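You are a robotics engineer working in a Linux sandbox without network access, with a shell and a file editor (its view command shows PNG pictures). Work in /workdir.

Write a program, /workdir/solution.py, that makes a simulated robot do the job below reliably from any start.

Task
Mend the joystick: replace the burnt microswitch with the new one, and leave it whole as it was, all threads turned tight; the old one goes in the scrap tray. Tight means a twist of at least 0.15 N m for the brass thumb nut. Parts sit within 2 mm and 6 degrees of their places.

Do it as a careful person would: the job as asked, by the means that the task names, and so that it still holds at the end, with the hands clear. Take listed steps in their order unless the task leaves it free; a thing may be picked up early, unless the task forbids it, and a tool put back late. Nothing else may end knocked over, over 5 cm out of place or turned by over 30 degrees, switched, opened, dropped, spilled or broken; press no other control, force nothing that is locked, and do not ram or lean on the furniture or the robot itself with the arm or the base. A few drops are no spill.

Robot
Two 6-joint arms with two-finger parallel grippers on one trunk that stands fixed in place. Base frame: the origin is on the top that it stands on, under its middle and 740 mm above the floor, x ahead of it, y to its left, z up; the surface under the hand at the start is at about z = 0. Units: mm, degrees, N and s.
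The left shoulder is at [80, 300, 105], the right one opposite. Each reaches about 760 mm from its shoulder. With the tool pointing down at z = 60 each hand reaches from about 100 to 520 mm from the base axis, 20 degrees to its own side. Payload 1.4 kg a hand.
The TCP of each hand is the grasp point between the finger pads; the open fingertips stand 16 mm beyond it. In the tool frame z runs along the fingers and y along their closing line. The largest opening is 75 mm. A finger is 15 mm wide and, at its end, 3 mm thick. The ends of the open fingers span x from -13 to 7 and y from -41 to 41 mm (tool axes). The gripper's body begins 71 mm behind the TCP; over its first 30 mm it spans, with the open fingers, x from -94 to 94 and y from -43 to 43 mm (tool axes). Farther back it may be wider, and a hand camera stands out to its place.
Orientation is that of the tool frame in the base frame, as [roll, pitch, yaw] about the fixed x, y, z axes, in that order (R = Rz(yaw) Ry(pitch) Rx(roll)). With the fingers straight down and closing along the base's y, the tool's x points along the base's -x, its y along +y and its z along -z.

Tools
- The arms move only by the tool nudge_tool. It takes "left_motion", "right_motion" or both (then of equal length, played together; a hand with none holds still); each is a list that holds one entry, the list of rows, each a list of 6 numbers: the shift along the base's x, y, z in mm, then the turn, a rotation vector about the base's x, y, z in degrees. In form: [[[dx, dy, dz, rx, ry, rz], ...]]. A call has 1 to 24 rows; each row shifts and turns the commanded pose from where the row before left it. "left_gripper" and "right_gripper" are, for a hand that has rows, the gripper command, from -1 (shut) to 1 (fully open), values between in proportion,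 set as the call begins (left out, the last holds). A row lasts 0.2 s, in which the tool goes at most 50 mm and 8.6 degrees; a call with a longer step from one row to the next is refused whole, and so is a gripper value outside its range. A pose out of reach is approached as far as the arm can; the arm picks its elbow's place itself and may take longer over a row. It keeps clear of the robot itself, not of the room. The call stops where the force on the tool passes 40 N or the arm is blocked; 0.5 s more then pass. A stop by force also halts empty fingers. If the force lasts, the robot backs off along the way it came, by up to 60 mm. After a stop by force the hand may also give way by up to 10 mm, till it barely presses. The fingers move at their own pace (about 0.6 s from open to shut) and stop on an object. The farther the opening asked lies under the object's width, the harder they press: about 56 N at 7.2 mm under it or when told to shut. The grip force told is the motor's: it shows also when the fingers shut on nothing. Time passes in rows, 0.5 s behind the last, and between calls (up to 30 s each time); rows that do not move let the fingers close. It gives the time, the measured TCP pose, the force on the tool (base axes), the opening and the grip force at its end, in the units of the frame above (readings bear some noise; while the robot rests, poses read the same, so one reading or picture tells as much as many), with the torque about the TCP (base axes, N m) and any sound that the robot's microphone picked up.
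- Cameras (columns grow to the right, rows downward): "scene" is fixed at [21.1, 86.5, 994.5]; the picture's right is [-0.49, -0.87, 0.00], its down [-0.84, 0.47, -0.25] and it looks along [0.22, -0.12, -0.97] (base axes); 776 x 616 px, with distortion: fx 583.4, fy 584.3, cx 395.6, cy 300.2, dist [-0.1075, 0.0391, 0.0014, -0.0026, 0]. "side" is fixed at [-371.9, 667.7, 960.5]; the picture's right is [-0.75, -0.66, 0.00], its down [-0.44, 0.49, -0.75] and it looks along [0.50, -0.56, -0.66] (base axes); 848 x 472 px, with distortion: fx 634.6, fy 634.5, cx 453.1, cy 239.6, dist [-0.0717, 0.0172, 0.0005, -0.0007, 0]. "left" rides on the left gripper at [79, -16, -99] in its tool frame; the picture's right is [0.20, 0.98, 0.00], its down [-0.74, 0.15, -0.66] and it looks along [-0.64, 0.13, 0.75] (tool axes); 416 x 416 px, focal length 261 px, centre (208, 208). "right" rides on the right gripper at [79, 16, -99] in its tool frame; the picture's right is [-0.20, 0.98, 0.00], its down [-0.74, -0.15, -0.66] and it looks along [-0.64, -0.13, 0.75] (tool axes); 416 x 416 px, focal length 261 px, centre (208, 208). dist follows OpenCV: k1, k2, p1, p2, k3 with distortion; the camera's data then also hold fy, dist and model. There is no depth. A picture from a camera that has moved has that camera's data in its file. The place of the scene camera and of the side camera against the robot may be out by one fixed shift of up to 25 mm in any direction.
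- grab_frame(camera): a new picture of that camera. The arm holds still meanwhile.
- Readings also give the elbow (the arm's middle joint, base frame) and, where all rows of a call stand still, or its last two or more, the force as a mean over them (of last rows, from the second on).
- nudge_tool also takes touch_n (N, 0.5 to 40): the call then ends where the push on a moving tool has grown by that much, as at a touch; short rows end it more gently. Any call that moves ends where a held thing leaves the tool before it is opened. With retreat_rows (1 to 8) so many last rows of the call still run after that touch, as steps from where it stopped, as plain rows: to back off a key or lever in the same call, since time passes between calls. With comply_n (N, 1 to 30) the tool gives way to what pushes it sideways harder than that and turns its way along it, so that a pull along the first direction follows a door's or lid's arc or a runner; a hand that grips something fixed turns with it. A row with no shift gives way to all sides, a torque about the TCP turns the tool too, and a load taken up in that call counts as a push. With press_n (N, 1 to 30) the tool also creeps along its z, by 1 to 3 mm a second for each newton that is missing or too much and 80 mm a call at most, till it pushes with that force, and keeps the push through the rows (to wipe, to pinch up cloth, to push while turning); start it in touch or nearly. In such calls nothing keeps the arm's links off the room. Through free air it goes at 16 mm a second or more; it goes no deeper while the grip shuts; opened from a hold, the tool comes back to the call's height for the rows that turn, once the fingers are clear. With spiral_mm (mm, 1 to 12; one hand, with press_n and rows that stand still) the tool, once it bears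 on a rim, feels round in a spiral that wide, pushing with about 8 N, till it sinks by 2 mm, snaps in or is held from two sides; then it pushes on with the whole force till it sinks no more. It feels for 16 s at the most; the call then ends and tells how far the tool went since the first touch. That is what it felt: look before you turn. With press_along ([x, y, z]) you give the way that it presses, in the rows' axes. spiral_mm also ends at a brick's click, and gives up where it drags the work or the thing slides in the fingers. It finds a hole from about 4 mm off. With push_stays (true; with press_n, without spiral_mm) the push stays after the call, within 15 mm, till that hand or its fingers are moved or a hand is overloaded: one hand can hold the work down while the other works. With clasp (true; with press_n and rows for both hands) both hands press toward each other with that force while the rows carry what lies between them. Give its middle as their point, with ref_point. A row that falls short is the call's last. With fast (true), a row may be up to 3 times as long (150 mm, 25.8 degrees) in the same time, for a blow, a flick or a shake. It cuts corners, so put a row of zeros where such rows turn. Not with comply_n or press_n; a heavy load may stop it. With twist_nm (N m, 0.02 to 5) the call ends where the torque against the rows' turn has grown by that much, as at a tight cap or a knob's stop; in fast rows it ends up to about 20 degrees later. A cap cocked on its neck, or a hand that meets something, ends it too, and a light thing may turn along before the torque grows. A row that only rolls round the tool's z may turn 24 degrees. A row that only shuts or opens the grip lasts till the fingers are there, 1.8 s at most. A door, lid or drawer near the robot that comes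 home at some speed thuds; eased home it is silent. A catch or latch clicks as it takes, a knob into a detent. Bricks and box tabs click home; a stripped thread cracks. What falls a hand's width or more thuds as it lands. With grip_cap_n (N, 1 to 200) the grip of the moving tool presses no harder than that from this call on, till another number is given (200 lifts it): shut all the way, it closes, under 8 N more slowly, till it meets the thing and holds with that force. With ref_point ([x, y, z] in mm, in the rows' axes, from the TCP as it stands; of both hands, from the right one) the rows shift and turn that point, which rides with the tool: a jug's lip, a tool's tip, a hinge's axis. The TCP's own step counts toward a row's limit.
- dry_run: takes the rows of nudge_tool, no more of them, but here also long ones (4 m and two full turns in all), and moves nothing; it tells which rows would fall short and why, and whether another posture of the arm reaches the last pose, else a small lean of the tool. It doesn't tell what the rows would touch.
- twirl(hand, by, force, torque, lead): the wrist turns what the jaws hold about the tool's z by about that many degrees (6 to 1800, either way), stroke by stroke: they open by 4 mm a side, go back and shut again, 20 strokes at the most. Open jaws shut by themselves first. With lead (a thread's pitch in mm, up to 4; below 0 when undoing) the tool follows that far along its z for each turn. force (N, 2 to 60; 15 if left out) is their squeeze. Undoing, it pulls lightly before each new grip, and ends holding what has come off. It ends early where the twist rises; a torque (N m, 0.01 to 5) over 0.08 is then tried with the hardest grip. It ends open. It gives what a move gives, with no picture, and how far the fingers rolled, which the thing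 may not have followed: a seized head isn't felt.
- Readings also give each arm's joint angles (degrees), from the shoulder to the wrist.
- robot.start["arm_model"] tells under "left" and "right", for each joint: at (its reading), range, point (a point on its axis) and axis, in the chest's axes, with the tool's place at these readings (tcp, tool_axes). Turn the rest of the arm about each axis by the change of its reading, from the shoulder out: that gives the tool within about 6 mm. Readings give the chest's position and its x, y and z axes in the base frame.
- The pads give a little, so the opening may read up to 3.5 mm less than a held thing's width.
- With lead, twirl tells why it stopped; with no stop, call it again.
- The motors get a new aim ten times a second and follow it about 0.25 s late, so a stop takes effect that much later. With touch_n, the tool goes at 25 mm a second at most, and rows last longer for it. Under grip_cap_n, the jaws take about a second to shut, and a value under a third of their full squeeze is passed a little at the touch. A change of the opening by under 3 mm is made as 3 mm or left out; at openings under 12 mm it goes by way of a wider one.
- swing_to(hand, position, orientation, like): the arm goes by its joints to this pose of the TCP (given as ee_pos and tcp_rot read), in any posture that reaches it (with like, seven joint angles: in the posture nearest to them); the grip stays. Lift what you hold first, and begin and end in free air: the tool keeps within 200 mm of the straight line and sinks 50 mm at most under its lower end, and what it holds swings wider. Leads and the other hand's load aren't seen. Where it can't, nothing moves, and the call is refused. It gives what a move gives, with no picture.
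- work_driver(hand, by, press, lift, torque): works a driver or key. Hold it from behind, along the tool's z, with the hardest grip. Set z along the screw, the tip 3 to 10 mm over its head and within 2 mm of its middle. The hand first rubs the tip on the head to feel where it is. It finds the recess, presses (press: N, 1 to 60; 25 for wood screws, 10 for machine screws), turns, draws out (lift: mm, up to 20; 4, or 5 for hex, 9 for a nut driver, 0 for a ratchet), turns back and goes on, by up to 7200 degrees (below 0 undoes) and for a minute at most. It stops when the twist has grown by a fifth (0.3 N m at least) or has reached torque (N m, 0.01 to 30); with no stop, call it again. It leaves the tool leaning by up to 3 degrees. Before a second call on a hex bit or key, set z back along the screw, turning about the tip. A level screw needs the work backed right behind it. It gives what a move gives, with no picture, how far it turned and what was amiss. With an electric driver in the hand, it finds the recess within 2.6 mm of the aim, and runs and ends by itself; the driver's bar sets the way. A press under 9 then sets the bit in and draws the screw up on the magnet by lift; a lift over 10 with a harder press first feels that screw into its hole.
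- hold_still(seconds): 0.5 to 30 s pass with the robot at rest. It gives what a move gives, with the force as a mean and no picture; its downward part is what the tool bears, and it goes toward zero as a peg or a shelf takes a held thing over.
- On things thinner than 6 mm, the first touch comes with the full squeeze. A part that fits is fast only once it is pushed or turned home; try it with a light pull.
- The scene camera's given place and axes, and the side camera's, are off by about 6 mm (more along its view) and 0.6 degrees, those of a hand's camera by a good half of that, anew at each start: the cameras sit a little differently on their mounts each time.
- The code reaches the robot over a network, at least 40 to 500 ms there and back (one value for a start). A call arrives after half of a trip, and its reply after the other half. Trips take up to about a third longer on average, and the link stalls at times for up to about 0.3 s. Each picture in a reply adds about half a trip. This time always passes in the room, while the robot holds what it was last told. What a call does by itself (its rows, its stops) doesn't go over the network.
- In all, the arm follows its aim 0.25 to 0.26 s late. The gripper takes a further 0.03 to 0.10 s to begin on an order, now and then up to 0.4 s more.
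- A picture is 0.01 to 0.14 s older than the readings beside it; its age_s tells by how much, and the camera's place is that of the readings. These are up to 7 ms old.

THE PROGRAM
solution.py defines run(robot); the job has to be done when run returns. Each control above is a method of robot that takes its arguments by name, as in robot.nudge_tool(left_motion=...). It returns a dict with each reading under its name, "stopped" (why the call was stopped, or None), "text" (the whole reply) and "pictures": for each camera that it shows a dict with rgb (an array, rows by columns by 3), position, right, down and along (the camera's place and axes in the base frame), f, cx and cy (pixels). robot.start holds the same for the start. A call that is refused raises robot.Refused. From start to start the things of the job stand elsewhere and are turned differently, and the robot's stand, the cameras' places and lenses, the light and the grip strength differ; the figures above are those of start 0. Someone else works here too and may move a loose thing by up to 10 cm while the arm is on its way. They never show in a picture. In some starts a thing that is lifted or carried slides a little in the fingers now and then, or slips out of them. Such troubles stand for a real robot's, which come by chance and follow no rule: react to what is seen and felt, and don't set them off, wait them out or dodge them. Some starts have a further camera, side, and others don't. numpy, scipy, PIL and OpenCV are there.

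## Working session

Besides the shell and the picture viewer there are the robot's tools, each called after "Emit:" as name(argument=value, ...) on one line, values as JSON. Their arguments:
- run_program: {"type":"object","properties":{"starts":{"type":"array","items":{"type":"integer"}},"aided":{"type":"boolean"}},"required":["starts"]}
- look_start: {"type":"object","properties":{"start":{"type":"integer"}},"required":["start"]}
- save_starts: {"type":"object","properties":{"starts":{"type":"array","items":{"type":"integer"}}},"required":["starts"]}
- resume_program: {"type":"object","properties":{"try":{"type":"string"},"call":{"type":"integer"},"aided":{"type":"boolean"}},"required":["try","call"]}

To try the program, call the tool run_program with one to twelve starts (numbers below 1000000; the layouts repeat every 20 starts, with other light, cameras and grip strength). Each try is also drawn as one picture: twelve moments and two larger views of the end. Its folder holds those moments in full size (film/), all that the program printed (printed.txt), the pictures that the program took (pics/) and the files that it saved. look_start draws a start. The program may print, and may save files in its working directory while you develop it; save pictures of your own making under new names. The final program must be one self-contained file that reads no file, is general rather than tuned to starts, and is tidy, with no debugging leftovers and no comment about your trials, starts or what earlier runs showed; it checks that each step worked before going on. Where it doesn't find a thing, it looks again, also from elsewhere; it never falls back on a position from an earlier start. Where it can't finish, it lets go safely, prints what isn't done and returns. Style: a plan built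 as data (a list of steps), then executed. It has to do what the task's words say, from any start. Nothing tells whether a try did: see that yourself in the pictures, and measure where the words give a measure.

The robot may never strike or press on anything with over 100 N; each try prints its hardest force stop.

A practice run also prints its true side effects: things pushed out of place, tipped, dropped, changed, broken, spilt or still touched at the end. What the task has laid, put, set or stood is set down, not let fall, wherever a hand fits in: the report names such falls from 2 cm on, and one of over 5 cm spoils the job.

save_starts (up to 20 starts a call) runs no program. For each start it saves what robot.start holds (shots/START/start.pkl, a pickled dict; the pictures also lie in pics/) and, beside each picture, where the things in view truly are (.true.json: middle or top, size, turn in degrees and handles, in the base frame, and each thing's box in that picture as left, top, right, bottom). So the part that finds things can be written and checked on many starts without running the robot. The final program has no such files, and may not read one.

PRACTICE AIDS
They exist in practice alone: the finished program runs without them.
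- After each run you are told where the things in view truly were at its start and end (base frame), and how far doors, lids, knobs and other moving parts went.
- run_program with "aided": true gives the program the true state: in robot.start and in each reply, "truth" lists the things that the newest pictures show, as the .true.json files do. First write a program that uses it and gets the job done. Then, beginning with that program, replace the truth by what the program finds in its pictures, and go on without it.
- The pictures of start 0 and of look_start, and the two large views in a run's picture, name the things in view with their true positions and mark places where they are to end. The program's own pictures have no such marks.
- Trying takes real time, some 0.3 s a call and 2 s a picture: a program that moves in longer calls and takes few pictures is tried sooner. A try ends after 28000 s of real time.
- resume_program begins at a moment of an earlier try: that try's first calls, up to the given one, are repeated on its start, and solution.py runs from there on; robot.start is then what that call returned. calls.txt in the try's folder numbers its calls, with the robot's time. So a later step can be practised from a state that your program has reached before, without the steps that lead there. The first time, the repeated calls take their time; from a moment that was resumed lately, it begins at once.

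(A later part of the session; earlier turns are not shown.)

```bash
cd /workdir && cat dev/d_parts.py dev/e_arm.py
```

```text
# ---------------------------------------------------------------- the hand and the joystick's parts

FINGER = ((-60, -70, 5.9, 3.8, 28), (-48, -62.2, 5.9, 3.1, 22.3), (-25, -41.2, 5.9, 1.74, 12.6),
          (-12.1, -28.9, 5.75, 0.69, 7.4), (14.35, -5.9, 5.7, 0.0, 2.75))   # z, x from, x to, y from, y to
TIP = 14.35


def finger_shape(side):
    rings = []
    for z, x0, x1, inner, outer in FINGER:
        y0, y1 = sorted((side * inner, side * outer))
        rings.append(np.array([(x1, y1, z), (x0, y1, z), (x0, y0, z), (x1, y0, z)]))
    return Shape(4).loft(rings, "black").done()


FINGERS = {side: finger_shape(side) for side in (1, -1)}
PALM = Shape().prism(rectangle(100, 150, at=(-28, 0)), -100, -60, "black").done()
WHOLE_HAND = (Shape().prism(rectangle(195, 150, at=(3, 0)), -260, -60, "any")
              .prism(rectangle(80, 130, at=(-32, 0)), -60, TIP, "any").done())


def fingers_at(width):
    return [(shape, flat(0, side * width / 2)) for side, shape in FINGERS.items()]


def block(*spans):
    """Points on the faces of a box."""
    grid = np.stack(np.meshgrid(*(np.linspace(a, b, int((b - a) / 22) + 2) for a, b in spans)), axis=-1).reshape(-1, 3)
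    return grid[np.any((grid == grid.min(axis=0)) | (grid == grid.max(axis=0)), axis=1)]


HAND_BODY = np.vstack([block((-82, 36), (-48, 48), (-130, -70)), block((50, 100), (-38, 38), (-130, -78)),
                       block((-95, 5), (-42, 42), (-260, -150))])


def hand_hull(width):
    return np.vstack([HAND_BODY, *(apply(T, np.vstack([s.mid[::2], *s.corners])) for s, T in fingers_at(width))])


def nominal_mount(hand):
    side = 1 if hand == "left" else -1
    axes = np.array([[side * 0.203, 0.979, 0], [-0.738, side * 0.153, -0.657], [-0.644, side * 0.133, 0.754]])
    T = pose((79.15, -16.4 * side, -99.3))
    T[:3, :3] = Rotation.from_matrix(axes.T).as_matrix()
    return T


# Heights in the joystick, from its underside.
HOUSING_TOP, LINK_SEAT, GATE_SEAT, GUARD_SEAT, NUT_SEAT, STUD_TOP = 77.6, 87.6, 94.6, 103.6, 111.6, 118.5
STUD_Y, PEG_HEIGHT, PITCH = 45.0, 9.0, 1.0
SWITCH_SEATS = [flat(0, 0, HOUSING_TOP, yaw) @ flat(0, 25) for yaw in (0, 90, 180, 270)]
BOARD_TOP, TRAY_FLOOR = 10.0, 4.0


@dataclass(eq=False)
class Kind:
    """A kind of thing. Its frame lies in the middle of its underside, and it is gripped across its x."""
    shape: Shape
    size: tuple = ()
    colour: str = "any"
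    label: tuple = ()            # size of a white patch in the middle of its top
    symmetry: float = 180        # the turn after which it looks the same; 0 if it is round
    leans: tuple = ()            # of the tool that grips it, the best first
    room: float = 14             # how much wider than it the jaws open


def joystick_kind():
    s = Shape().prism(rectangle(100, 150), 0, 8, "grey")
    for k in (1, -1):
        s.prism(rectangle(60, 5, at=(0, k * 62.5)), 8, 65, "grey", top=False)
        for j in (1, -1):
            s.prism(circle(4, (j * 20, k * 62), 8), 66.6, 68, "grey", foot=False)
        s.prism(circle(5.6, (0, k * STUD_Y), 12), HOUSING_TOP, LINK_SEAT, "white", foot=False)
        s.prism(circle(2.9, (0, k * STUD_Y), 8), LINK_SEAT, STUD_TOP - 0.5, "any", foot=False)
    s.prism(rectangle(65, 135), 65, 66.6, "grey", top=False, sides=False)
    s.prism(rectangle(70.4, 106.4, 2, n=2), 66.6, HOUSING_TOP - 1, "white")
    s.prism(circle(11.5), HOUSING_TOP, 86.3, "black").prism(circle(6, n=12), 86.3, 103, "black", foot=False)
    return Kind(s.done((0, 0, 90)), (70, 106, HOUSING_TOP), "white")


def plate_kind(colour, height, windows):
    s = Shape().prism(rectangle(56, 106, 4.5), 5, height, colour)
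    for k in (1, -1):
        s.prism(rectangle(40, 14, at=(0, k * STUD_Y)), 0, 5, colour, top=False)
        s.mark(circle(3.7, (0, k * STUD_Y), 12), height)
    for window in windows:
        s.mark(window, height)
    return Kind(s.done((0, 0, height - 1)), (56, 106, height), colour, leans=(10, 18, 26))


def switch_kind(colour, label):
    s = Shape(3).prism(rectangle(28, 16, 1.5, n=1), 0, 10, colour)
    s.prism(rectangle(13.5, 8.4), 10, 10.02, label, foot=False, sides=False)
    for k in (1, -1):
        s.mark(circle(2, (k * 10.6, k * 4.5), 6), 10)
    for x in (-6, 5):
        s.prism(rectangle(0.8, 5, at=(x, 10.5)), 3, 7, "brass")
    s.prism(rectangle(21, 0.7, at=(-0.5, -10.8)), 3, 7, "any").prism(rectangle(4, 2, at=(5, -9)), 3.5, 6.5, "red")
    return Kind(s.done((0, 0, 8)), (28, 16, 10), colour, (13, 8) if label == "white" else (), 360, (14, 22, 6, 30, -8, 38, -20), 10)


def tray_kind():
    s = Shape().prism(rectangle(90, 70, 7), 0, TRAY_FLOOR, "orange", top=False, sides=False)
    for k in (1, -1):
        s.prism(rectangle(80, 3, at=(0, k * 33.5)), 0, 22, "orange", foot=False, sides=False)
        s.prism(rectangle(3, 60, at=(k * 43.5, 0)), 0, 22, "orange", foot=False, sides=False)
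    return Kind(s.done((0, 0, 15)), (90, 70, 22), "orange")


JOYSTICK, TRAY = joystick_kind(), tray_kind()
GUARD = plate_kind("red", 8, [rectangle(30, 4, at=(0, k * 10)) for k in range(-2, 3)])
GATE = plate_kind("yellow", 9, [rectangle(24, 24)])
LINK = plate_kind("green", 7, [circle(13)])
SWITCH, BURNT_SWITCH = switch_kind("black", "white"), switch_kind("brown", "black")
NUT = Kind(Shape().prism(circle(12), 3, 12.5, "brass", foot=False).done((0, 0, 10)), (24, 24, 12.5), "brass",
           symmetry=0, leans=(0,), room=16)
STAND = Kind(Shape().prism(circle(26, n=8), 0, 900, "any").prism(circle(52, n=8), 0, 25, "any")
             .prism(circle(55, (60, 300), 8), 0, 150, "any").prism(circle(55, (60, -300), 8), 0, 150, "any").done())


def slab(sx, sy, height, colour):
    return Kind(Shape(20).prism(rectangle(sx, sy), 0, height, colour).done(), (sx, sy, height), colour)


# ---------------------------------------------------------------- arm kinematics

JOINTS = [0, 1, 3, 4, 5, 6]


class Chain:
    def __init__(self, start, hand):
        model = start["arm_model"][hand]
        self.at = np.array(model["at"])[JOINTS]
        self.range = np.array(model["range"])[JOINTS]
        self.points = np.array(model["point"])[JOINTS] + start["chest position"]
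        self.axes = unit(np.array(model["axis"])[JOINTS])
        self.tool = pose(np.array(model["tcp"]) + start["chest position"])
        self.tool[:3, :3] = Rotation.from_matrix(np.array(model["tool_axes"]).T).as_matrix()

    def frames(self, q):
        """The tool's pose, and a point on each joint's axis with that axis."""
        R, p = np.eye(3), np.zeros(3)
        points, axes = np.empty((6, 3)), np.empty((6, 3))
        for k in range(6):
            points[k], axes[k] = R @ self.points[k] + p, R @ self.axes[k]
            R = R @ cv2.Rodrigues(self.axes[k] * np.radians(q[k] - self.at[k]))[0]
            p = points[k] - R @ self.points[k]
        T = np.eye(4)
        T[:3, :3], T[:3, 3] = R, p
        return T @ self.tool, points, axes

    def forward(self, q):
        return self.frames(q)[0]

    def jacobian(self, q):
        T, points, axes = self.frames(q)
        return T, np.vstack([np.radians(np.cross(axes, T[:3, 3] - points).T), axes.T])

    def inverse(self, T, q):
        """Joint angles for a pose, from q on; None if it is out of reach."""
        q = np.array(q, float)
        for _ in range(30):
            now, J = self.jacobian(q)
            miss = gap(T, now)
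            if np.abs(miss).max() < 2e-3:
                return q
            step = np.linalg.solve(J.T @ J + 1e-4 * np.eye(6), J.T @ miss)
            q += step * min(1.0, 25 / np.abs(step).max())
        return None
```

```bash
cd /workdir && cat dev/f_hand.py dev/g_bench.py
```

```text
# ---------------------------------------------------------------- one arm with its gripper and camera

FRICTION_LAG = np.array([0.2, 0.45, 0.42, 0.23, 0.2, 0.32])   # degrees that a joint trails its command
GEAR_PLAY = np.array([0.14, 0.03, 0.03, 0.03, 0.03, 0.03])   # degrees that a link trails its motor

# What the readings miss: joint offsets, the arm's stand, the tool's seat, gear play and a remainder of the place.
ERROR_MEAN = np.r_[0, 0.4, 0, 1.6, 0.2, 0, 6, 0, 0, 0, -0.35, 0, 0, 0, -1.5, 0, 0, 0, -GEAR_PLAY, np.zeros(6)]
ERROR_SPREAD = np.r_[0.5, 0.8, 0.8, 1.3, 1, 2, 6, 4, 1.5, 0.4, 0.4, 0.5, 1, 1, 1, 0.4, 0.4, 0.4,
                     0.05, 0.03, 0.03, 0.03, 0.03, 0.03, 0.7, 0.7, 0.7, 0.25, 0.25, 0.25]
REMAINDER = slice(24, 30)


class Trouble(Exception):
    """A step did not go as it should."""


class Belief:
    """How far the arms' errors and the things' poses may be off, as one covariance."""

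    def __init__(self):
        self.doubt, self.members = np.zeros((0, 0)), []

    def enrol(self, member, spread):
        self.members.append(member)
        self.doubt = block_diag(self.doubt, np.diag(np.square(spread)))
        return np.arange(len(self.doubt) - len(spread), len(self.doubt))

    def loosen(self, span, spread, kept=1.0):
        self.doubt[span] *= kept
        self.doubt[:, span] *= kept
        self.doubt[span, span] += np.square(spread)


def carry(frame, point):
    """Takes a shift and turn in a frame's own axes to the shift and turn of a point in the outer axes."""
    R = frame[:3, :3]
    return np.block([[R, np.radians(np.cross(R.T, point - frame[:3, 3]).T)], [np.zeros((3, 3)), R]])


def tool_at(p, yaw, lean=0.0):
    """The tool with its fingers down and its camera looking toward yaw; lean swings the fingers that way."""
    return pose(p, (0, 0, yaw)) @ pose(turn=(0, 180 - lean, 0))


def heading(T):
    """The way that the tool's camera looks, seen from above."""
    return np.degrees(np.arctan2(T[1, 1], T[0, 1])) - 90


def eased(count):
    """Shares of a way for that many rows, with a soft start and end."""
    shares = np.linspace(0, 1, count + 1)[1:]
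    return 0.5 * shares + 0.25 * (1 - np.cos(np.pi * shares))


def between(A, B, share):
    return moved(A, gap(B, A) * share)


class Hand:
    """Moves by true poses of the tool: it learns from pictures how far the readings are off."""

    def __init__(self, robot, name, belief):
        self.robot, self.name, self.belief = robot, name, belief
        self.side = 1 if name == "left" else -1
        self.chain = Chain(robot.start, name)
        self.error, self.span = ERROR_MEAN.copy(), belief.enrol(self, ERROR_SPREAD)
        self.lag = np.c_[np.zeros(6), FRICTION_LAG]
        self.lag_doubt = np.array([np.diag([0.3, 0.15]) ** 2] * 6)
        self.play = np.zeros(6)
        self.q = np.array(robot.start[name + "_joint angles"])[JOINTS]
        self.read(robot.start)
        self.lose_command()
        self.mount, self.gain = nominal_mount(name), 1.0
        self.held = None

    # --- readings

    def read(self, reply):
        T = pose(reply[self.name + "_ee_pos"])
        T[:3, :3] = Rotation.from_euler("xyz", reply[self.name + "_tcp_rot"], degrees=True).as_matrix()
        q = self.chain.inverse(T, np.array(reply[self.name + "_joint angles"])[JOINTS])
        self.play = np.clip(self.play + (q - self.q) / GEAR_PLAY, -1, 1)
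        kept = np.exp(-norm(q - self.q) / 40)
        self.error[REMAINDER] *= kept
        self.belief.loosen(self.span[REMAINDER], ERROR_SPREAD[REMAINDER] * np.sqrt(1 - kept ** 2), kept)
        self.q, self.reply = q, reply
        self.width = reply[self.name + "_grip_width"]
        self.force = np.array(reply[self.name + "_contact_force"])
        self.squeeze = reply[self.name + "_gripper_force"]

    def adjust(self, step):
        self.error += step

    def lose_command(self):
        """After a call that steers by itself, the command is only known to be near the arm."""
        self.command = self.chain.forward(self.q)
        self.lag[:, 0] = 0
        self.lag_doubt[:, 0, 1] = self.lag_doubt[:, 1, 0] = 0
        self.lag_doubt[:, 0, 0] = 1.0

    def true_pose(self, q=None, play=None):
        q, play = self.q if q is None else q, self.play if play is None else play
        joints, stand, seat, plays, remainder = self.error.reshape(5, 6)
        foot = pose(self.chain.points[0])
        T = self.chain.forward(q + joints + plays * play) @ pose(seat[:3], seat[3:])
        return moved(moved(foot, stand) @ inv(foot) @ T, remainder)

    def error_rates(self):
        T, J = self.chain.jacobian(self.q)
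        return np.hstack([J, carry(pose(self.chain.points[0]), T[:3, 3]), carry(T, T[:3, 3]), J * self.play, np.eye(6)])

    def bearing(self, point):
        x, y = point[:2] - self.chain.points[0, :2]
        return np.degrees(np.arctan2(y, x))

    def distance(self, point):
        return norm(point[:2] - self.chain.points[0, :2])

    def joints_for(self, T, q=None, play=None, give=0.2, margin=1.2):
        """Readings of the joints that put the tool truly at a pose, its axes within give degrees; else None."""
        if q is None:
            bearing, senses = self.bearing(T[:3, 3]), np.sign(self.chain.axes[:, 2])
            q = [senses[0] * bearing, 20, 85, 60, 90, senses[5] * wrap(heading(T) - bearing)]
        low, high = (self.chain.range + [margin, -margin]).T
        q, weights = np.clip(q, low, high), np.array([1, 1, 1, 0.1, 0.1, 0.1])
        for _ in range(25):
            miss = gap(T, self.true_pose(q, play))
            J = self.chain.jacobian(q)[1] * weights[:, None]
            for _ in range(3):
                step = np.linalg.solve(J.T @ J + 1e-5 * np.eye(6), J.T @ (miss * weights))
                blocked = ((q <= low) & (step < 0)) | ((q >= high) & (step > 0))
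                if not blocked.any():
                    break
                J[:, blocked] = 0
            if np.abs(step).max() < 0.003:
                break
            q = np.clip(q + step * min(1.0, 25 / np.abs(step).max()), low, high)
        return q if norm(miss[:3]) < 0.3 and norm(miss[3:]) < give else None

    def joints_along(self, poses, give):
        """Joint readings for one pose after another, with the gears' play taken up."""
        path, q, play = [], self.q, self.play
        for T in poses:
            aim = self.joints_for(T, q, play, give)
            if aim is None:
                raise Trouble(f"the {self.name} arm does not reach")
            slid = np.clip(play + (aim - q) / GEAR_PLAY, -1, 1)
            q, play = aim - self.error[18:24] * (slid - play), slid
            path.append(q)
        return path

    # --- moving

    def call(self, control, **arguments):
        """One of the robot's own skills, done with this hand."""
        self.read(getattr(self.robot, control)(hand=self.name, **arguments))
        self.lose_command()
        return self.reply

    def send(self, commands, opening=None, **options):
        """Play commanded poses as rows. Tells whether all were played."""
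        rows = [gap(B, A).tolist() for A, B in zip([self.command, *commands], commands)]
        if opening is not None:
            options[self.name + "_gripper"] = float(np.clip(opening / 37.5 - 1, -1, 1))
        self.read(self.robot.nudge_tool(**{self.name + "_motion": [rows]}, **options))
        self.command = commands[-1]
        cut_short = self.reply["stopped"] or any("out of reach" in key for key in self.reply)
        if cut_short or "press_n" in options or "comply_n" in options:
            self.lose_command()
        if self.held and (self.squeeze < 2.5 or self.width < self.held.kind.size[0] - 6):
            part = self.held
            part.hand_to(None)
            part.lost = True
            raise Trouble(f"the {part.name} slipped out of the fingers")
        return not cut_short

    def follow(self, path, free=True, wait=0, **options):
        """Go through joint readings, a row each, with each joint's command led by its friction."""
        lead, last, way = self.chain.inverse(self.command, self.q) - self.q, self.q.copy(), np.zeros(6)
        longest = 3 if options.get("fast") else 1
        commands = [self.command] * wait
        for q in path:
            going = np.abs(q - last) > 0.04
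            way[going], last[going] = np.sign(q - last)[going], q[going]
            lead = np.where(way != 0, self.lag[:, 0] + way * self.lag[:, 1], lead)
            command = self.chain.forward(np.clip(last + lead, *(self.chain.range + [0.3, -0.3]).T))
            before = commands[-1] if commands else self.command
            step = gap(command, before)
            parts = int(max(norm(step[:3]) / 49, norm(step[3:]) / 8.5) / longest) + 1
            commands += [between(before, command, (k + 1) / parts) for k in range(parts)]
        start = self.q
        for k in range(0, len(commands), 24):
            if not self.send(commands[k:k + 24], **options):
                return False
        if free:
            self.learn_lag(last + lead - self.q, way, norm(self.q - start))
        return True

    def learn_lag(self, seen, way, travel):
        self.lag_doubt += np.diag([0.02 ** 2 + (0.004 * travel) ** 2, 0.025 ** 2 + (0.001 * travel) ** 2])
        for k in np.flatnonzero(way):
            h = np.array([1, way[k]])
            gain = self.lag_doubt[k] @ h / (h @ self.lag_doubt[k] @ h + 0.08 ** 2)
            self.lag[k] += gain * (seen[k] - h @ self.lag[k])
            self.lag_doubt[k] -= np.outer(gain, h @ self.lag_doubt[k])
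        self.lag[:, 1] = np.clip(self.lag[:, 1], 0.3 * FRICTION_LAG, 2.5 * FRICTION_LAG)

    def line(self, T, pace=20.0, give=4.0, **options):
        """Go straight to a true pose, at about pace mm a row."""
        here = self.true_pose()
        step = gap(T, here)
        count = int(np.ceil(1.3 * max(norm(step[:3]) / pace, norm(step[3:]) / 6) + 0.7))
        return self.follow(self.joints_along([between(here, T, share) for share in eased(count)], give), **options)

    def sweep(self, way, **options):
        """Go through joint readings without a halt."""
        way = np.array([self.q, *way])
        lengths = [0.0]
        for a, b in zip(way, way[1:]):
            step = gap(self.chain.forward(a), self.chain.forward(b))
            lengths.append(lengths[-1] + max(norm(step[:3]) / 36, norm(step[3:]) / 6.4, np.abs(a - b).max() / 8, 1e-3))
        reached = eased(int(lengths[-1] * 1.05) + 2) * lengths[-1]
        return self.follow(np.array([np.interp(reached, lengths, column) for column in way.T]).T, **options)

    def settle(self, T, within=0.6, tries=4, **options):
        """Go to a true pose and trim what the joints' friction leaves."""
        for _ in range(tries):
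            miss = gap(T, self.true_pose())
            if norm(miss[:3]) < within and norm(miss[3:]) < within:
                return True
            self.line(T, **options)
        return norm(gap(T, self.true_pose())[:3]) < 2 * within

    def jaws(self, opening, **options):
        self.send([self.command], opening, **options)
        return self.width

    # --- seeing

    def look(self):
        """A picture taken with the arm at rest."""
        for _ in range(3):
            picture = Picture(self.robot.grab_frame(camera=self.name)["pictures"][self.name], self.gain)
            expected = self.chain.forward(self.q) @ nominal_mount(self.name)
            if norm(gap(picture.read_pose, expected)[:3]) < 2.5:
                break
            self.send([self.command])
        return picture

    def camera(self):
        return self.true_pose() @ self.mount

    def own_parts(self):
        """The fingers and the palm in the camera's frame."""
        return [(shape, inv(self.mount) @ T) for shape, T in [*fingers_at(max(self.width, 0)), (PALM, np.eye(4))]]

    def find_mount(self, picture):
        """Where the camera sits on the hand, from the fingers' outline."""
        found = fit(picture, fingers_at(self.width), inv(nominal_mount(self.name)), np.diag([3, 3, 3, 0.25, 0.25, 0.25]) ** 2)
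        if found.share > 0.3:
            self.mount = inv(found.T)
        return found


# ---------------------------------------------------------------- what stands where

SIGHT_NOISE = np.diag([0.15] * 3 + [0.05] * 3) ** 2
CREEP = np.array([0.3, 0.3, 0, 0, 0, 0.1])      # what a loose thing may move between two looks
SHOVE = np.array([3.0, 3.0, 0, 0, 0, 2.0])      # and when it has been pushed or put down
REST = ((210, 430, 190), -40)                   # place and heading of the left tool; the right one's are mirrored
STATIONS = (((230, 290, 200), -90), ((230, 110, 200), -90), ((170, 170, 200), -15), ((330, 130, 190), -110),
            ((200, 230, 200), 50), ((130, 120, 200), -110))   # likewise, to look round from


class Thing:
    """A rigid thing. Its place is given in the frame of what bears it: a hand, another thing or the room."""

    def __init__(self, belief, name, kind, place=None, bearer=None):
        self.belief, self.name, self.kind, self.shape = belief, name, kind, kind.shape
        self.place, self.bearer, self.lost = place, bearer, place is None
        self.seat = place if bearer else None
        self.span = belief.enrol(self, np.zeros(6))

    def true_pose(self):
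        return self.place if self.bearer is None else self.bearer.true_pose() @ self.place

    def heart(self):
        return self.true_pose() @ pose(self.shape.heart)

    def base(self):
        """The thing that it is part of, else itself."""
        return self.bearer if isinstance(self.bearer, Thing) else self

    def placed(self):
        return self.base().place is not None

    def hand_to(self, bearer, T=None, doubt=np.zeros(6)):
        T = self.true_pose() if T is None else T
        if isinstance(self.bearer, Hand):
            self.bearer.held = None
        if isinstance(bearer, Hand):
            bearer.held = self
        self.bearer, self.place = bearer, T if bearer is None else inv(bearer.true_pose()) @ T
        self.lost = False
        self.belief.loosen(self.span, self.telling(doubt), kept=0.0)

    def telling(self, doubt):
        """A doubt without the turn of a round thing, which nothing shows."""
        return np.array(doubt, float) * [1, 1, 1, 1, 1, self.kind.symmetry > 0]

    def adjust(self, step):
        if step.any():
            self.place = self.place @ pose(self.shape.heart) @ pose(step[:3], step[3:]) @ pose(-self.shape.heart)


class Bench:
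    """The two hands and the things round them: sees them and keeps clear of them."""

    def __init__(self, robot):
        self.belief = Belief()
        self.hands = [Hand(robot, name, self.belief) for name in HANDS]
        self.things = []
        self.add("robot's stand", STAND, np.eye(4))

    def add(self, *arguments):
        self.things.append(Thing(self.belief, *arguments))
        return self.things[-1]

    def other(self, hand):
        return self.hands[hand is self.hands[0]]

    def group(self, thing):
        return [thing] + [t for t in self.things if t.bearer is thing]

    # --- seeing

    def scenery(self, hand, left_out=()):
        """The other things as this hand's camera sees them: those that stand, and those that go with the hand."""
        to_camera = inv(hand.camera())
        rest = [t for t in self.things if t not in left_out and t.placed() and not t.base().lost]
        standing = [(t.shape, to_camera @ t.true_pose()) for t in rest if t.bearer is not hand]
        carried = [(t.shape, to_camera @ t.true_pose()) for t in rest if t.bearer is hand]
        return standing + [(WHOLE_HAND, to_camera @ self.other(hand).true_pose())], hand.own_parts() + carried

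    def match(self, hand, picture, group, doubt):
        """Fit things that move as one with the first of them; the doubt is in its axes, about its heart."""
        frame = group[0].heart()
        parts = [(t.shape, inv(frame) @ t.true_pose()) for t in group]
        doubt = np.diag(np.square(group[0].telling(doubt))) if np.ndim(doubt) == 1 else doubt
        return fit(picture, parts, inv(hand.camera()) @ frame, doubt, *self.scenery(hand, group))

    def colours(self, hand, picture, thing, T=None):
        """How well the picture shows a thing's colours at a pose."""
        T = thing.true_pose() if T is None else T
        return paint(picture, [(thing.shape, inv(hand.camera()) @ T)], sum(self.scenery(hand, [thing]), []))

    def rates(self, hand, thing):
        """How a standing thing would seem to move for each error that the belief holds."""
        rates = np.zeros((6, len(self.belief.doubt)))
        rates[:, hand.span] = -np.linalg.solve(carry(thing.heart(), hand.true_pose()[:3, 3]), hand.error_rates())
        rates[:, thing.span] = np.eye(6)
        return rates

    def sight(self, hand, thing, picture):
        """Fit a standing thing with all that it bears, and learn from it."""
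        self.belief.loosen(thing.span, thing.telling(CREEP))
        rates = self.rates(hand, thing)
        doubt = 2 * rates @ self.belief.doubt @ rates.T + np.diag([1.0] * 3 + [0.3] * 3) ** 2
        found = self.match(hand, picture, self.group(thing), doubt)
        if found.good:
            self.learn(hand, thing, found)
        return found.good

    def learn(self, hand, thing, found):
        """Share what a fit tells between the thing's pose and the arm's error; a surprise is put down to the thing."""
        rates = self.rates(hand, thing)
        for again in (True, False):
            spread = self.belief.doubt @ rates.T
            together = rates @ spread + SIGHT_NOISE
            blend = np.linalg.inv(np.eye(6) + found.sureness @ together)
            pull = blend @ found.told
            if not again or pull @ together @ pull < 20:
                break
            self.belief.loosen(thing.span, thing.telling(SHOVE))
        for member in self.belief.members:
            member.adjust(spread[member.span] @ pull)
        self.belief.doubt -= spread @ blend @ found.sureness @ spread.T
        self.belief.doubt = (self.belief.doubt + self.belief.doubt.T) / 2

    def watch(self, hand, thing):
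        """Look at a standing thing, which has to be where it is believed to be."""
        for _ in range(2):
            picture = hand.look()
            if self.sight(hand, thing, picture):
                return picture
            self.belief.loosen(thing.span, thing.telling(SHOVE))
        thing.lost = True
        raise Trouble(f"the {thing.name} is not where it was")

    def watch_held(self, hand, picture):
        """Correct the pose of the held part in the hand; it may have slid or swung between the pads."""
        part = hand.held
        axes = block_diag(*[part.place[:3, :3]] * 2)
        round_one = part.kind.symmetry == 0
        firm = (0.8, 0.3, 0.3, 0.3, 0.4, 0.7 * (not round_one))
        slid = (3.0, 0.4, 3.0, 0.5, 5.0, 1.0 * (not round_one))
        found, wider = (self.match(hand, picture, [part], axes.T @ np.diag(np.square(d)) @ axes) for d in (firm, slid))
        if wider.good and wider.share > found.share + 0.08:
            found = wider
        if found.good:
            part.adjust(found.step)
        return found.good

    # --- keeping clear

    def clearance(self, hand, T, opening, left_out=(), load=True):
        """How far the hand at this pose, with what it holds, stays from everything else."""
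        points = hand_hull(opening)
        if load and hand.held:
            points = np.vstack([points, apply(hand.held.place, hand.held.shape.mid)])
        points = apply(T, points)
        standing = [(t.shape, t.true_pose()) for t in self.things if t.placed() and t is not hand.held and t not in left_out]
        standing.append((WHOLE_HAND, self.station(self.other(hand))))
        return min(points[:, 2].min(), *(shape.distance(apply(inv(T), points)) for shape, T in standing))

    def station(self, hand, station=REST):
        (x, y, z), yaw = station
        return tool_at((x, hand.side * y, z), hand.side * yaw, 10)

    def route(self, hand, goal, opening, give):
        """The lowest way up, across and down that keeps clear, as joint readings."""
        end = hand.joints_for(goal, give=give)
        if end is None:
            raise Trouble(f"the {hand.name} arm does not reach")
        ends = [(T, self.clearance(hand, T, opening), [q]) for q in (hand.q, end) for T in [hand.true_pose(q)]]

        def lack(a, b):
            """How much room is lacking between two postures, over what their ends leave."""
            count = int(np.abs(b - a)[:4].max() / 2.5 + np.abs(b - a)[5] / 12) + 3
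            poses = [hand.true_pose(q) for q in np.linspace(a, b, count)[1:]]
            need = [min(14, *(room - 2 + 0.25 * norm(gap(T, E)[:2]) + 0.04 * abs(T - E)[2, 3] for E, room, _ in ends)) for T in poses]
            return max(n - self.clearance(hand, T, opening) for n, T in zip(need, poses))

        best, upright = (np.inf, None), 0.0
        for height in (0, 60, 95, 130, 155, 180, 205, 230):
            for T, _, steps in ends:
                q = hand.joints_for(raised(T, height - T[2, 3]), steps[-1], give=35) if T[2, 3] < height - 3 else None
                if q is not None:
                    upright = max(upright, lack(steps[-1], q))
                    steps.append(q)
            up, down = ends[0][2], ends[1][2][::-1]
            best = min(best, (max(upright, lack(up[-1], down[0])), up[1:] + down), key=lambda offer: offer[0])
            if best[0] <= upright:
                break
        if best[0] > 8:
            raise Trouble(f"no clear way for the {hand.name} arm")
        return best[1]

    def travel(self, hand, goal, opening=None, give=4.0):
        """Take a hand to a pose, after the other one has gone to its rest."""
        self.rest(self.other(hand))
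        self.go(hand, goal, opening, give)

    def rest(self, hand):
        if norm(gap(hand.true_pose(), self.station(hand))[:3]) > 30:
            self.go(hand, self.station(hand), None, 35)

    def go(self, hand, goal, opening, give):
        for _ in range(2):
            if hand.sweep(self.route(hand, goal, max(hand.width, opening or 0), give), opening=opening):
                return
        raise Trouble(f"the {hand.name} arm was stopped on its way")
```

```bash
cd /workdir && cat dev/h_finder.py dev/i_carry.py
```

```text
# ---------------------------------------------------------------- finding things

CELL = 2.0
GROUND = np.stack(np.meshgrid(np.arange(-60, 540, CELL), np.arange(-480, 480, CELL)), axis=-1)


def from_above(picture, camera, z, hiding):
    """The picture laid on a level plane: the colours of its cells, and which of them are in plain view."""
    points = apply(inv(camera), np.dstack([GROUND, np.full(GROUND.shape[:2], z)]))
    pixels = picture.project(points)
    coarse = np.stack(np.meshgrid(*(np.arange(2.0, n, 4) for n in picture.size)), axis=-1)
    depth = picture.trace(coarse.reshape(-1, 2), hiding)[0].reshape(coarse.shape[:2])
    cells = np.clip(pixels // 4, 0, np.array(depth.shape[::-1]) - 1).astype(int)
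    seen = picture.within(pixels) & (points[..., 2] > 30) & (norm(points, axis=-1) < 650)
    return picture.sample(pixels), seen & (depth[cells[..., 1], cells[..., 0]] > points[..., 2] + 14)


def patch_places(colours, seen, kind, most=3):
    """Where the view from above has a patch of the size and colour of a kind's top: (x, y, yaw), the best first."""
    like = {name: likeness(colours, np.full(seen.shape, COLOUR[name])) * seen for name in (kind.colour, "white")}
    reach = int(norm(kind.size[:2]) / 2 / CELL) + 8
    offsets = np.stack(np.meshgrid(*[np.arange(-reach, reach + 1) * CELL] * 2), axis=-1)

    def mean(name, window):
        total, count = (cv2.filter2D(np.float32(a), -1, np.float32(window), borderType=cv2.BORDER_CONSTANT)
                        for a in (like[name], seen))
        return total / np.maximum(count, 0.7 * window.sum())

    yaws = np.arange(0, 180, 12) if kind.symmetry else [0]
    scores = []
    for yaw in yaws:
        own = np.abs(offsets @ flat(0, 0, 0, yaw)[:2, :2])
        out = (own - np.array(kind.size[:2]) / 2).max(axis=-1) if kind.symmetry else norm(own, axis=-1) - kind.size[0] / 2
        label = (own - np.array(kind.label or (-9, -9)) / 2).max(axis=-1)
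        score = mean(kind.colour, (out < -0.5) & (label > 1.5)) - 0.8 * mean(kind.colour, (out > 3) & (out < 11))
        scores.append(np.minimum(score, mean("white", label < -0.5)) if kind.label else score)
    best, places = np.max(scores, axis=0), []
    while len(places) < most and best.max() > 0.3:
        cell = np.unravel_index(best.argmax(), best.shape)
        places.append((*GROUND[cell], yaws[np.argmax([score[cell] for score in scores])]))
        best[norm(GROUND - GROUND[cell], axis=-1) < 0.7 * min(kind.size[:2])] = 0
    return places


class Finder(Bench):
    """Looks for things whose places are not known."""

    def __init__(self, robot):
        super().__init__(robot)
        self.board = self.add("board", slab(1, 1, BOARD_TOP, "blue"))
        self.beyond = self.add("room beyond the board", slab(200, 500, 270, "any"))

    def on_board(self, points):
        """How far inside the board's rim these points lie."""
        inside = np.array(self.board.kind.size[:2]) / 2 - np.abs(apply(inv(self.board.place), points)[..., :2])
        return inside.min(axis=-1)

    def map_board(self, views):
        """The board is the large blue patch in some pictures. The hands stay on this side of its far edge."""
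        blue = np.zeros(GROUND.shape[:2], np.uint8)
        for picture, camera, hiding in views:
            colours, seen = from_above(picture, camera, BOARD_TOP, hiding)
            blue |= seen & (likeness(colours, np.full(seen.shape, COLOUR["blue"])) > 0.5)
        count, labels, stats, _ = cv2.connectedComponentsWithStats(cv2.morphologyEx(blue, cv2.MORPH_OPEN, np.ones((7, 7))))
        large = [k for k in range(1, count) if stats[k, cv2.CC_STAT_AREA] * CELL ** 2 > 8000]
        if not large:
            raise Trouble("the board is not in view")
        (x, y), (sx, sy), yaw = cv2.minAreaRect(GROUND[np.isin(labels, large)].astype(np.float32))
        if abs(wrap(yaw, 180)) > 45:
            sx, sy = sy, sx
        self.board.kind = slab(sx, sy, BOARD_TOP, "blue")
        self.board.shape = self.board.kind.shape
        self.board.hand_to(None, flat(x, y, 0, wrap(yaw, 90)))
        self.beyond.hand_to(None, self.board.place @ flat(sx / 2 + 118, 0))

    def levels(self, point):
        """The heights that a thing near this point may stand at."""
        inside = self.on_board(np.r_[point[:2], 0]) if self.board.placed() else 0.0
        return [z for z, possible in ((BOARD_TOP, inside > -25), (0.0, inside < 25)) if possible]

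    def rate(self, hand, picture, thing, guess, doubt):
        """Fit a thing from a guessed pose: how well it then agrees with the picture, and the fit."""
        before, thing.place = thing.place, guess
        found = self.match(hand, picture, self.group(thing), doubt)
        thing.adjust(found.step if found.good else np.zeros(6))
        lost, thing.lost = thing.lost, False
        agrees = found.good * found.share * paint_share(self.colours(hand, picture, self.uppermost(thing)))
        thing.place, thing.lost = before, lost
        return agrees, guess, found

    def uppermost(self, thing):
        """The highest of the large parts of a thing, which is what shows from above."""
        large = [t for t in self.group(thing) if t is thing or min(t.kind.size[:2]) > 40]
        return max(large, key=lambda t: t.kind.size[2] + (t is not thing) * (t.bearer is thing and t.place[2, 3]))

    def guesses(self, hand, thing, top, yaw, height):
        """The poses of a thing whose top, at this height over its foot, seems to lie at a point."""
        eye = hand.camera()[:3, 3]
        if thing.placed():
            yaw = yaw_of(thing.place) + wrap(yaw - yaw_of(thing.place), 180)
        for z in self.levels(top):
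            p = eye + (top - eye) * (z + height - eye[2]) / (top[2] - eye[2])
            for turn in (0, 180)[:1 + (thing.kind.symmetry == 360)]:
                yield flat(p[0], p[1], z, yaw + turn)

    def spot(self, hand, picture, thing):
        """Find a thing anywhere in a picture."""
        upper = self.uppermost(thing)
        height = upper.kind.size[2] + (upper.place[2, 3] if upper is not thing else 0)
        hiding = sum(self.scenery(hand, [*self.group(thing), self.board]), [])
        tries = []
        for x, y, yaw in patch_places(*from_above(picture, hand.camera(), BOARD_TOP + height, hiding), upper.kind):
            for guess in self.guesses(hand, thing, np.array([x, y, BOARD_TOP + height]), wrap(yaw, 180), height):
                tries.append(self.rate(hand, picture, thing, guess, (4, 4, 4, 1.2, 1.2, 6)))
        agrees, guess, found = max(tries, key=lambda t: t[0], default=(0, None, None))
        if agrees > 0.28:
            thing.hand_to(None, guess, (30, 30, 0.3, 0.1, 0.1, 20))
            self.learn(hand, thing, found)
        return not thing.lost

    def over(self, hand, point, yaw, height):
        """Take a hand to where its camera has a point in plain view, from about this height."""
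        yaw = hand.bearing(point) + np.clip(wrap(yaw - hand.bearing(point)), -100, 100)
        for rise in range(height, 230, 25):
            T = tool_at(apply(flat(*point[:2], point[2] + rise, yaw), (25 - 0.4 * (rise - 40), 0, 0)), yaw, 10)
            q = hand.joints_for(T, give=25)
            if q is not None and self.clearance(hand, hand.true_pose(q), hand.width) > 14:
                self.travel(hand, T, give=25)
                return True
        return False

    def find(self, thing):
        """Make sure of a thing's place: if it is lost, look where it was, and then from station to station."""
        if not thing.lost:
            return
        hands = self.hands
        if thing.placed():
            last = np.r_[thing.place[:2, 3], BOARD_TOP + thing.shape.heart[2]]
            hands = sorted(hands, key=lambda hand: hand.distance(last))
            for turn in (0, -70, 70):
                if self.over(hands[0], last, hands[0].bearing(last) + turn, 100) and self.spot(hands[0], hands[0].look(), thing):
                    return
        for station in STATIONS:
            for hand in hands:
                self.travel(hand, self.station(hand, station), give=35)
                if self.spot(hand, hand.look(), thing):
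                    return
        raise Trouble(f"the {thing.name} is nowhere to be seen")


# ---------------------------------------------------------------- picking up and setting down

TIP_GAP = 2.8      # of the fingertips over what the gripped part stands on
SQUEEZE = 3.5      # by which the jaws are told to shut further than the part lets them


def grips(kind):
    """Poses of the tool, in a part's frame, that hold it across its x; each with what speaks against it."""
    for rank, lean in enumerate(kind.leans):
        for yaw in (-90, 90) if kind.symmetry else range(0, 360, 30):
            T = tool_at((0, 0, 0), yaw, lean)
            tip = apply(T, (0, 0, TIP))
            cost = 40 * rank + 60 * (kind.symmetry == 360 and yaw > 0)
            yield cost, moved(T, (0, 0, TIP_GAP + 5.7 * np.sin(np.radians(lean))) - tip)


def strain(hand, tool):
    """What speaks against a pose of the tool: a long or very short reach and a wrist rolled far round."""
    reach, roll = hand.distance(tool[:3, 3]), abs(wrap(heading(tool) - hand.bearing(tool[:3, 3])))
    return (1.4 if tool[2, 3] > 80 else 0.6) * max(reach - 290, 0) + max(190 - reach, 0) + 0.1 * roll + max(roll - 95, 0)


class Carrier(Finder):
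    """Takes parts from place to place."""

    def headroom(self, part, T):
        """How far a part has to go straight up from this pose to be free."""
        for thing in self.things:
            if thing.kind is JOYSTICK and thing.placed():
                x, y, z = (inv(thing.true_pose()) @ T)[:3, 3]
                if max(abs(x), abs(y)) < 60 and z > HOUSING_TOP - 5:
                    return 5 + (PEG_HEIGHT if part.kind.symmetry == 360 else max(STUD_TOP - z, 0))
        return 20.0

    def effort(self, hand, part, T, grip, room):
        """What speaks against a hand coming down with a grip on a part at this pose, that far from other things."""
        tool, opening = T @ grip, part.kind.size[0] + part.kind.room
        above = raised(tool, self.headroom(part, T))
        q = hand.joints_for(tool, give=0.3, margin=3)
        if q is None or hand.joints_for(above, q, give=1.2) is None:
            return np.inf
        low, high = (self.clearance(hand, U, opening, [part, self.board], load=False) for U in (tool, above))
        if min(low, high) < room or apply(tool, HAND_BODY)[:, 2].min() < BOARD_TOP + 10:
            return np.inf
        return strain(hand, tool) + 8 * max(14 - high, 0)

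    def way(self, part, goals, hands=None, room=0.8, start=None):
        """The best hand, grip and goal for taking a part to one of some goals (cost, pose); else None."""
        if start is None and isinstance(part.bearer, Hand):
            holds = [(0, part.bearer, inv(part.place))] * (part.bearer in (hands or self.hands))
        else:
            start = part.true_pose() if start is None else start
            holds = [(cost + self.effort(hand, part, start, grip, 0.8), hand, grip)
                     for hand in hands or self.hands for cost, grip in grips(part.kind)]
        holds, goals = [hold for hold in holds if hold[0] < np.inf], iter(goals)
        while holds and (batch := list(islice(goals, 30))):
            offers = [(a + b + strain(hand, T @ grip), hand, grip, T) for a, hand, grip in holds for b, T in batch]
            for _, hand, grip, T in sorted(offers, key=lambda offer: offer[0])[:150]:
                if self.effort(hand, part, T, grip, room) < np.inf:
                    return hand, grip, T
        return None

    def free_places(self, part, near):
        """Poses on the board where a part would lie well apart from all else: (cost, pose), the nearest first."""
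        sx, sy, _ = np.array(self.board.kind.size) / 2
        cells = apply(self.board.place, [(x, y, BOARD_TOP) for x in np.arange(-sx, sx, 12) for y in np.arange(-sy, sy, 15)])
        others = [t for t in self.things if t.placed() and t.bearer is None and t not in (part, self.board, self.beyond)]
        spread = np.linspace(-0.5, 0.5, 7)
        footprint = np.array([(x, y, 0.5) for x in spread for y in spread]) * part.kind.size
        for p in cells[np.argsort(norm(cells[:, :2] - near[:2], axis=1))]:
            for yaw in range(0, 180, 45):
                T = flat(*p, yaw_of(self.board.place) + yaw)
                points = apply(T, footprint)
                if self.on_board(points).min() > 10 and all(
                        t.shape.distance(apply(inv(t.true_pose()), points)) > (29 if t.kind.leans and not t.kind.size[0] > 40 else 14)
                        for t in others):
                    yield from ((norm(p[:2] - near[:2]), T @ flat(0, 0, 0, turn)) for turn in (0, 180))

    def fetch(self, part, goals, hands=None, room=0.8):
        """Get a part into a hand that can take it to one of the goals, if need be by way of the board."""
        self.locate(part)
        way = self.way(part, goals(), hands, room)
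        if way is None:
            middle = np.array([self.board.place[0, 3] - 60, np.clip(part.true_pose()[1, 3], -60, 60)])
            halts = (halt for halt in islice(self.free_places(part, middle), 600) if self.way(part, goals(), hands, room, halt[1]))
            relay = self.way(part, halts, room=8)
            if relay is None:
                raise Trouble(f"no hand can take the {part.name} to its place")
            self.pick(part, *relay[:2])
            self.set_down(part, relay[2])
            return self.fetch(part, goals, hands, room)
        self.pick(part, *way[:2])
        return way[2]

    def locate(self, part):
        self.find(part.base())

    def pick(self, part, hand, grip):
        if part.bearer is hand:
            return
        base, width = part.base(), part.kind.size[0]
        self.travel(hand, raised(part.true_pose() @ grip, part.kind.size[2] + 12), width + part.kind.room)
        self.watch(hand, base)
        hand.settle(raised(part.true_pose() @ grip, part.kind.size[2] + 3), 1.5, 2, pace=6)
        hand.line(part.true_pose() @ grip, 4)
        self.watch(hand, base)
        hand.settle(part.true_pose() @ grip, 0.8, 3)
        self.clasp(hand, part)
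        hand.line(raised(hand.true_pose(), self.headroom(part, part.true_pose())), 3.5, free=False)
        if not self.watch_held(hand, hand.look()):
            print(f"The {part.name} does not show clearly in the hand.")

    def clasp(self, hand, part):
        """Shut the jaws on a part; they bring it into their middle."""
        width = part.kind.size[0]
        hand.jaws(width - SQUEEZE)
        if hand.squeeze < 4 or not width - SQUEEZE + 0.7 < hand.width < width + 2:
            hand.jaws(width + part.kind.room)
            hand.line(raised(hand.true_pose(), part.kind.size[2] + 10), 6, give=15, free=False)
            part.base().lost = True
            raise Trouble(f"the fingers missed the {part.name}")
        self.belief.loosen(part.base().span, part.base().telling(2 * CREEP))
        part.hand_to(hand)
        part.place[1, 3] -= apply(part.place, part.shape.heart)[1]

    def sink(self, hand, T, short):
        """Go gently down toward a pose. Tells whether the hand got to within that much of it."""
        hand.line(T, 2.5, free=False)
        return hand.true_pose()[2, 3] - T[2, 3] < short

    def release(self, hand, bearer, T, doubt=np.zeros(6)):
        """Let go of the held part, which now lies at this pose, and draw the hand up."""
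        part, tool = hand.held, hand.true_pose()
        hand.line(raised(tool, 0.3), free=False, opening=None)
        part.hand_to(bearer, T, doubt)
        hand.jaws(part.kind.size[0] + part.kind.room)
        hand.line(raised(tool, part.kind.size[2] + 12), 5, give=12, free=False)

    def lower(self, hand, T):
        """Bring the held part down on to a level top, to about this pose."""
        part = hand.held
        self.watch_held(hand, hand.look())
        hand.line(raised(T @ inv(part.place), 4), 6)
        for depth in range(2, 14, 3):
            if not self.sink(hand, raised(T @ inv(part.place), -depth), 1.5):
                break
        x, y = part.true_pose()[:2, 3]
        return flat(x, y, T[2, 3], yaw_of(part.true_pose()))

    def set_down(self, part, T):
        hand = part.bearer
        self.travel(hand, raised(T @ inv(part.place), 18))
        self.release(hand, None, self.lower(hand, T), (1.5, 1.5, 0.1, 0.1, 0.1, 1.5))
        self.watch(hand, part)
```

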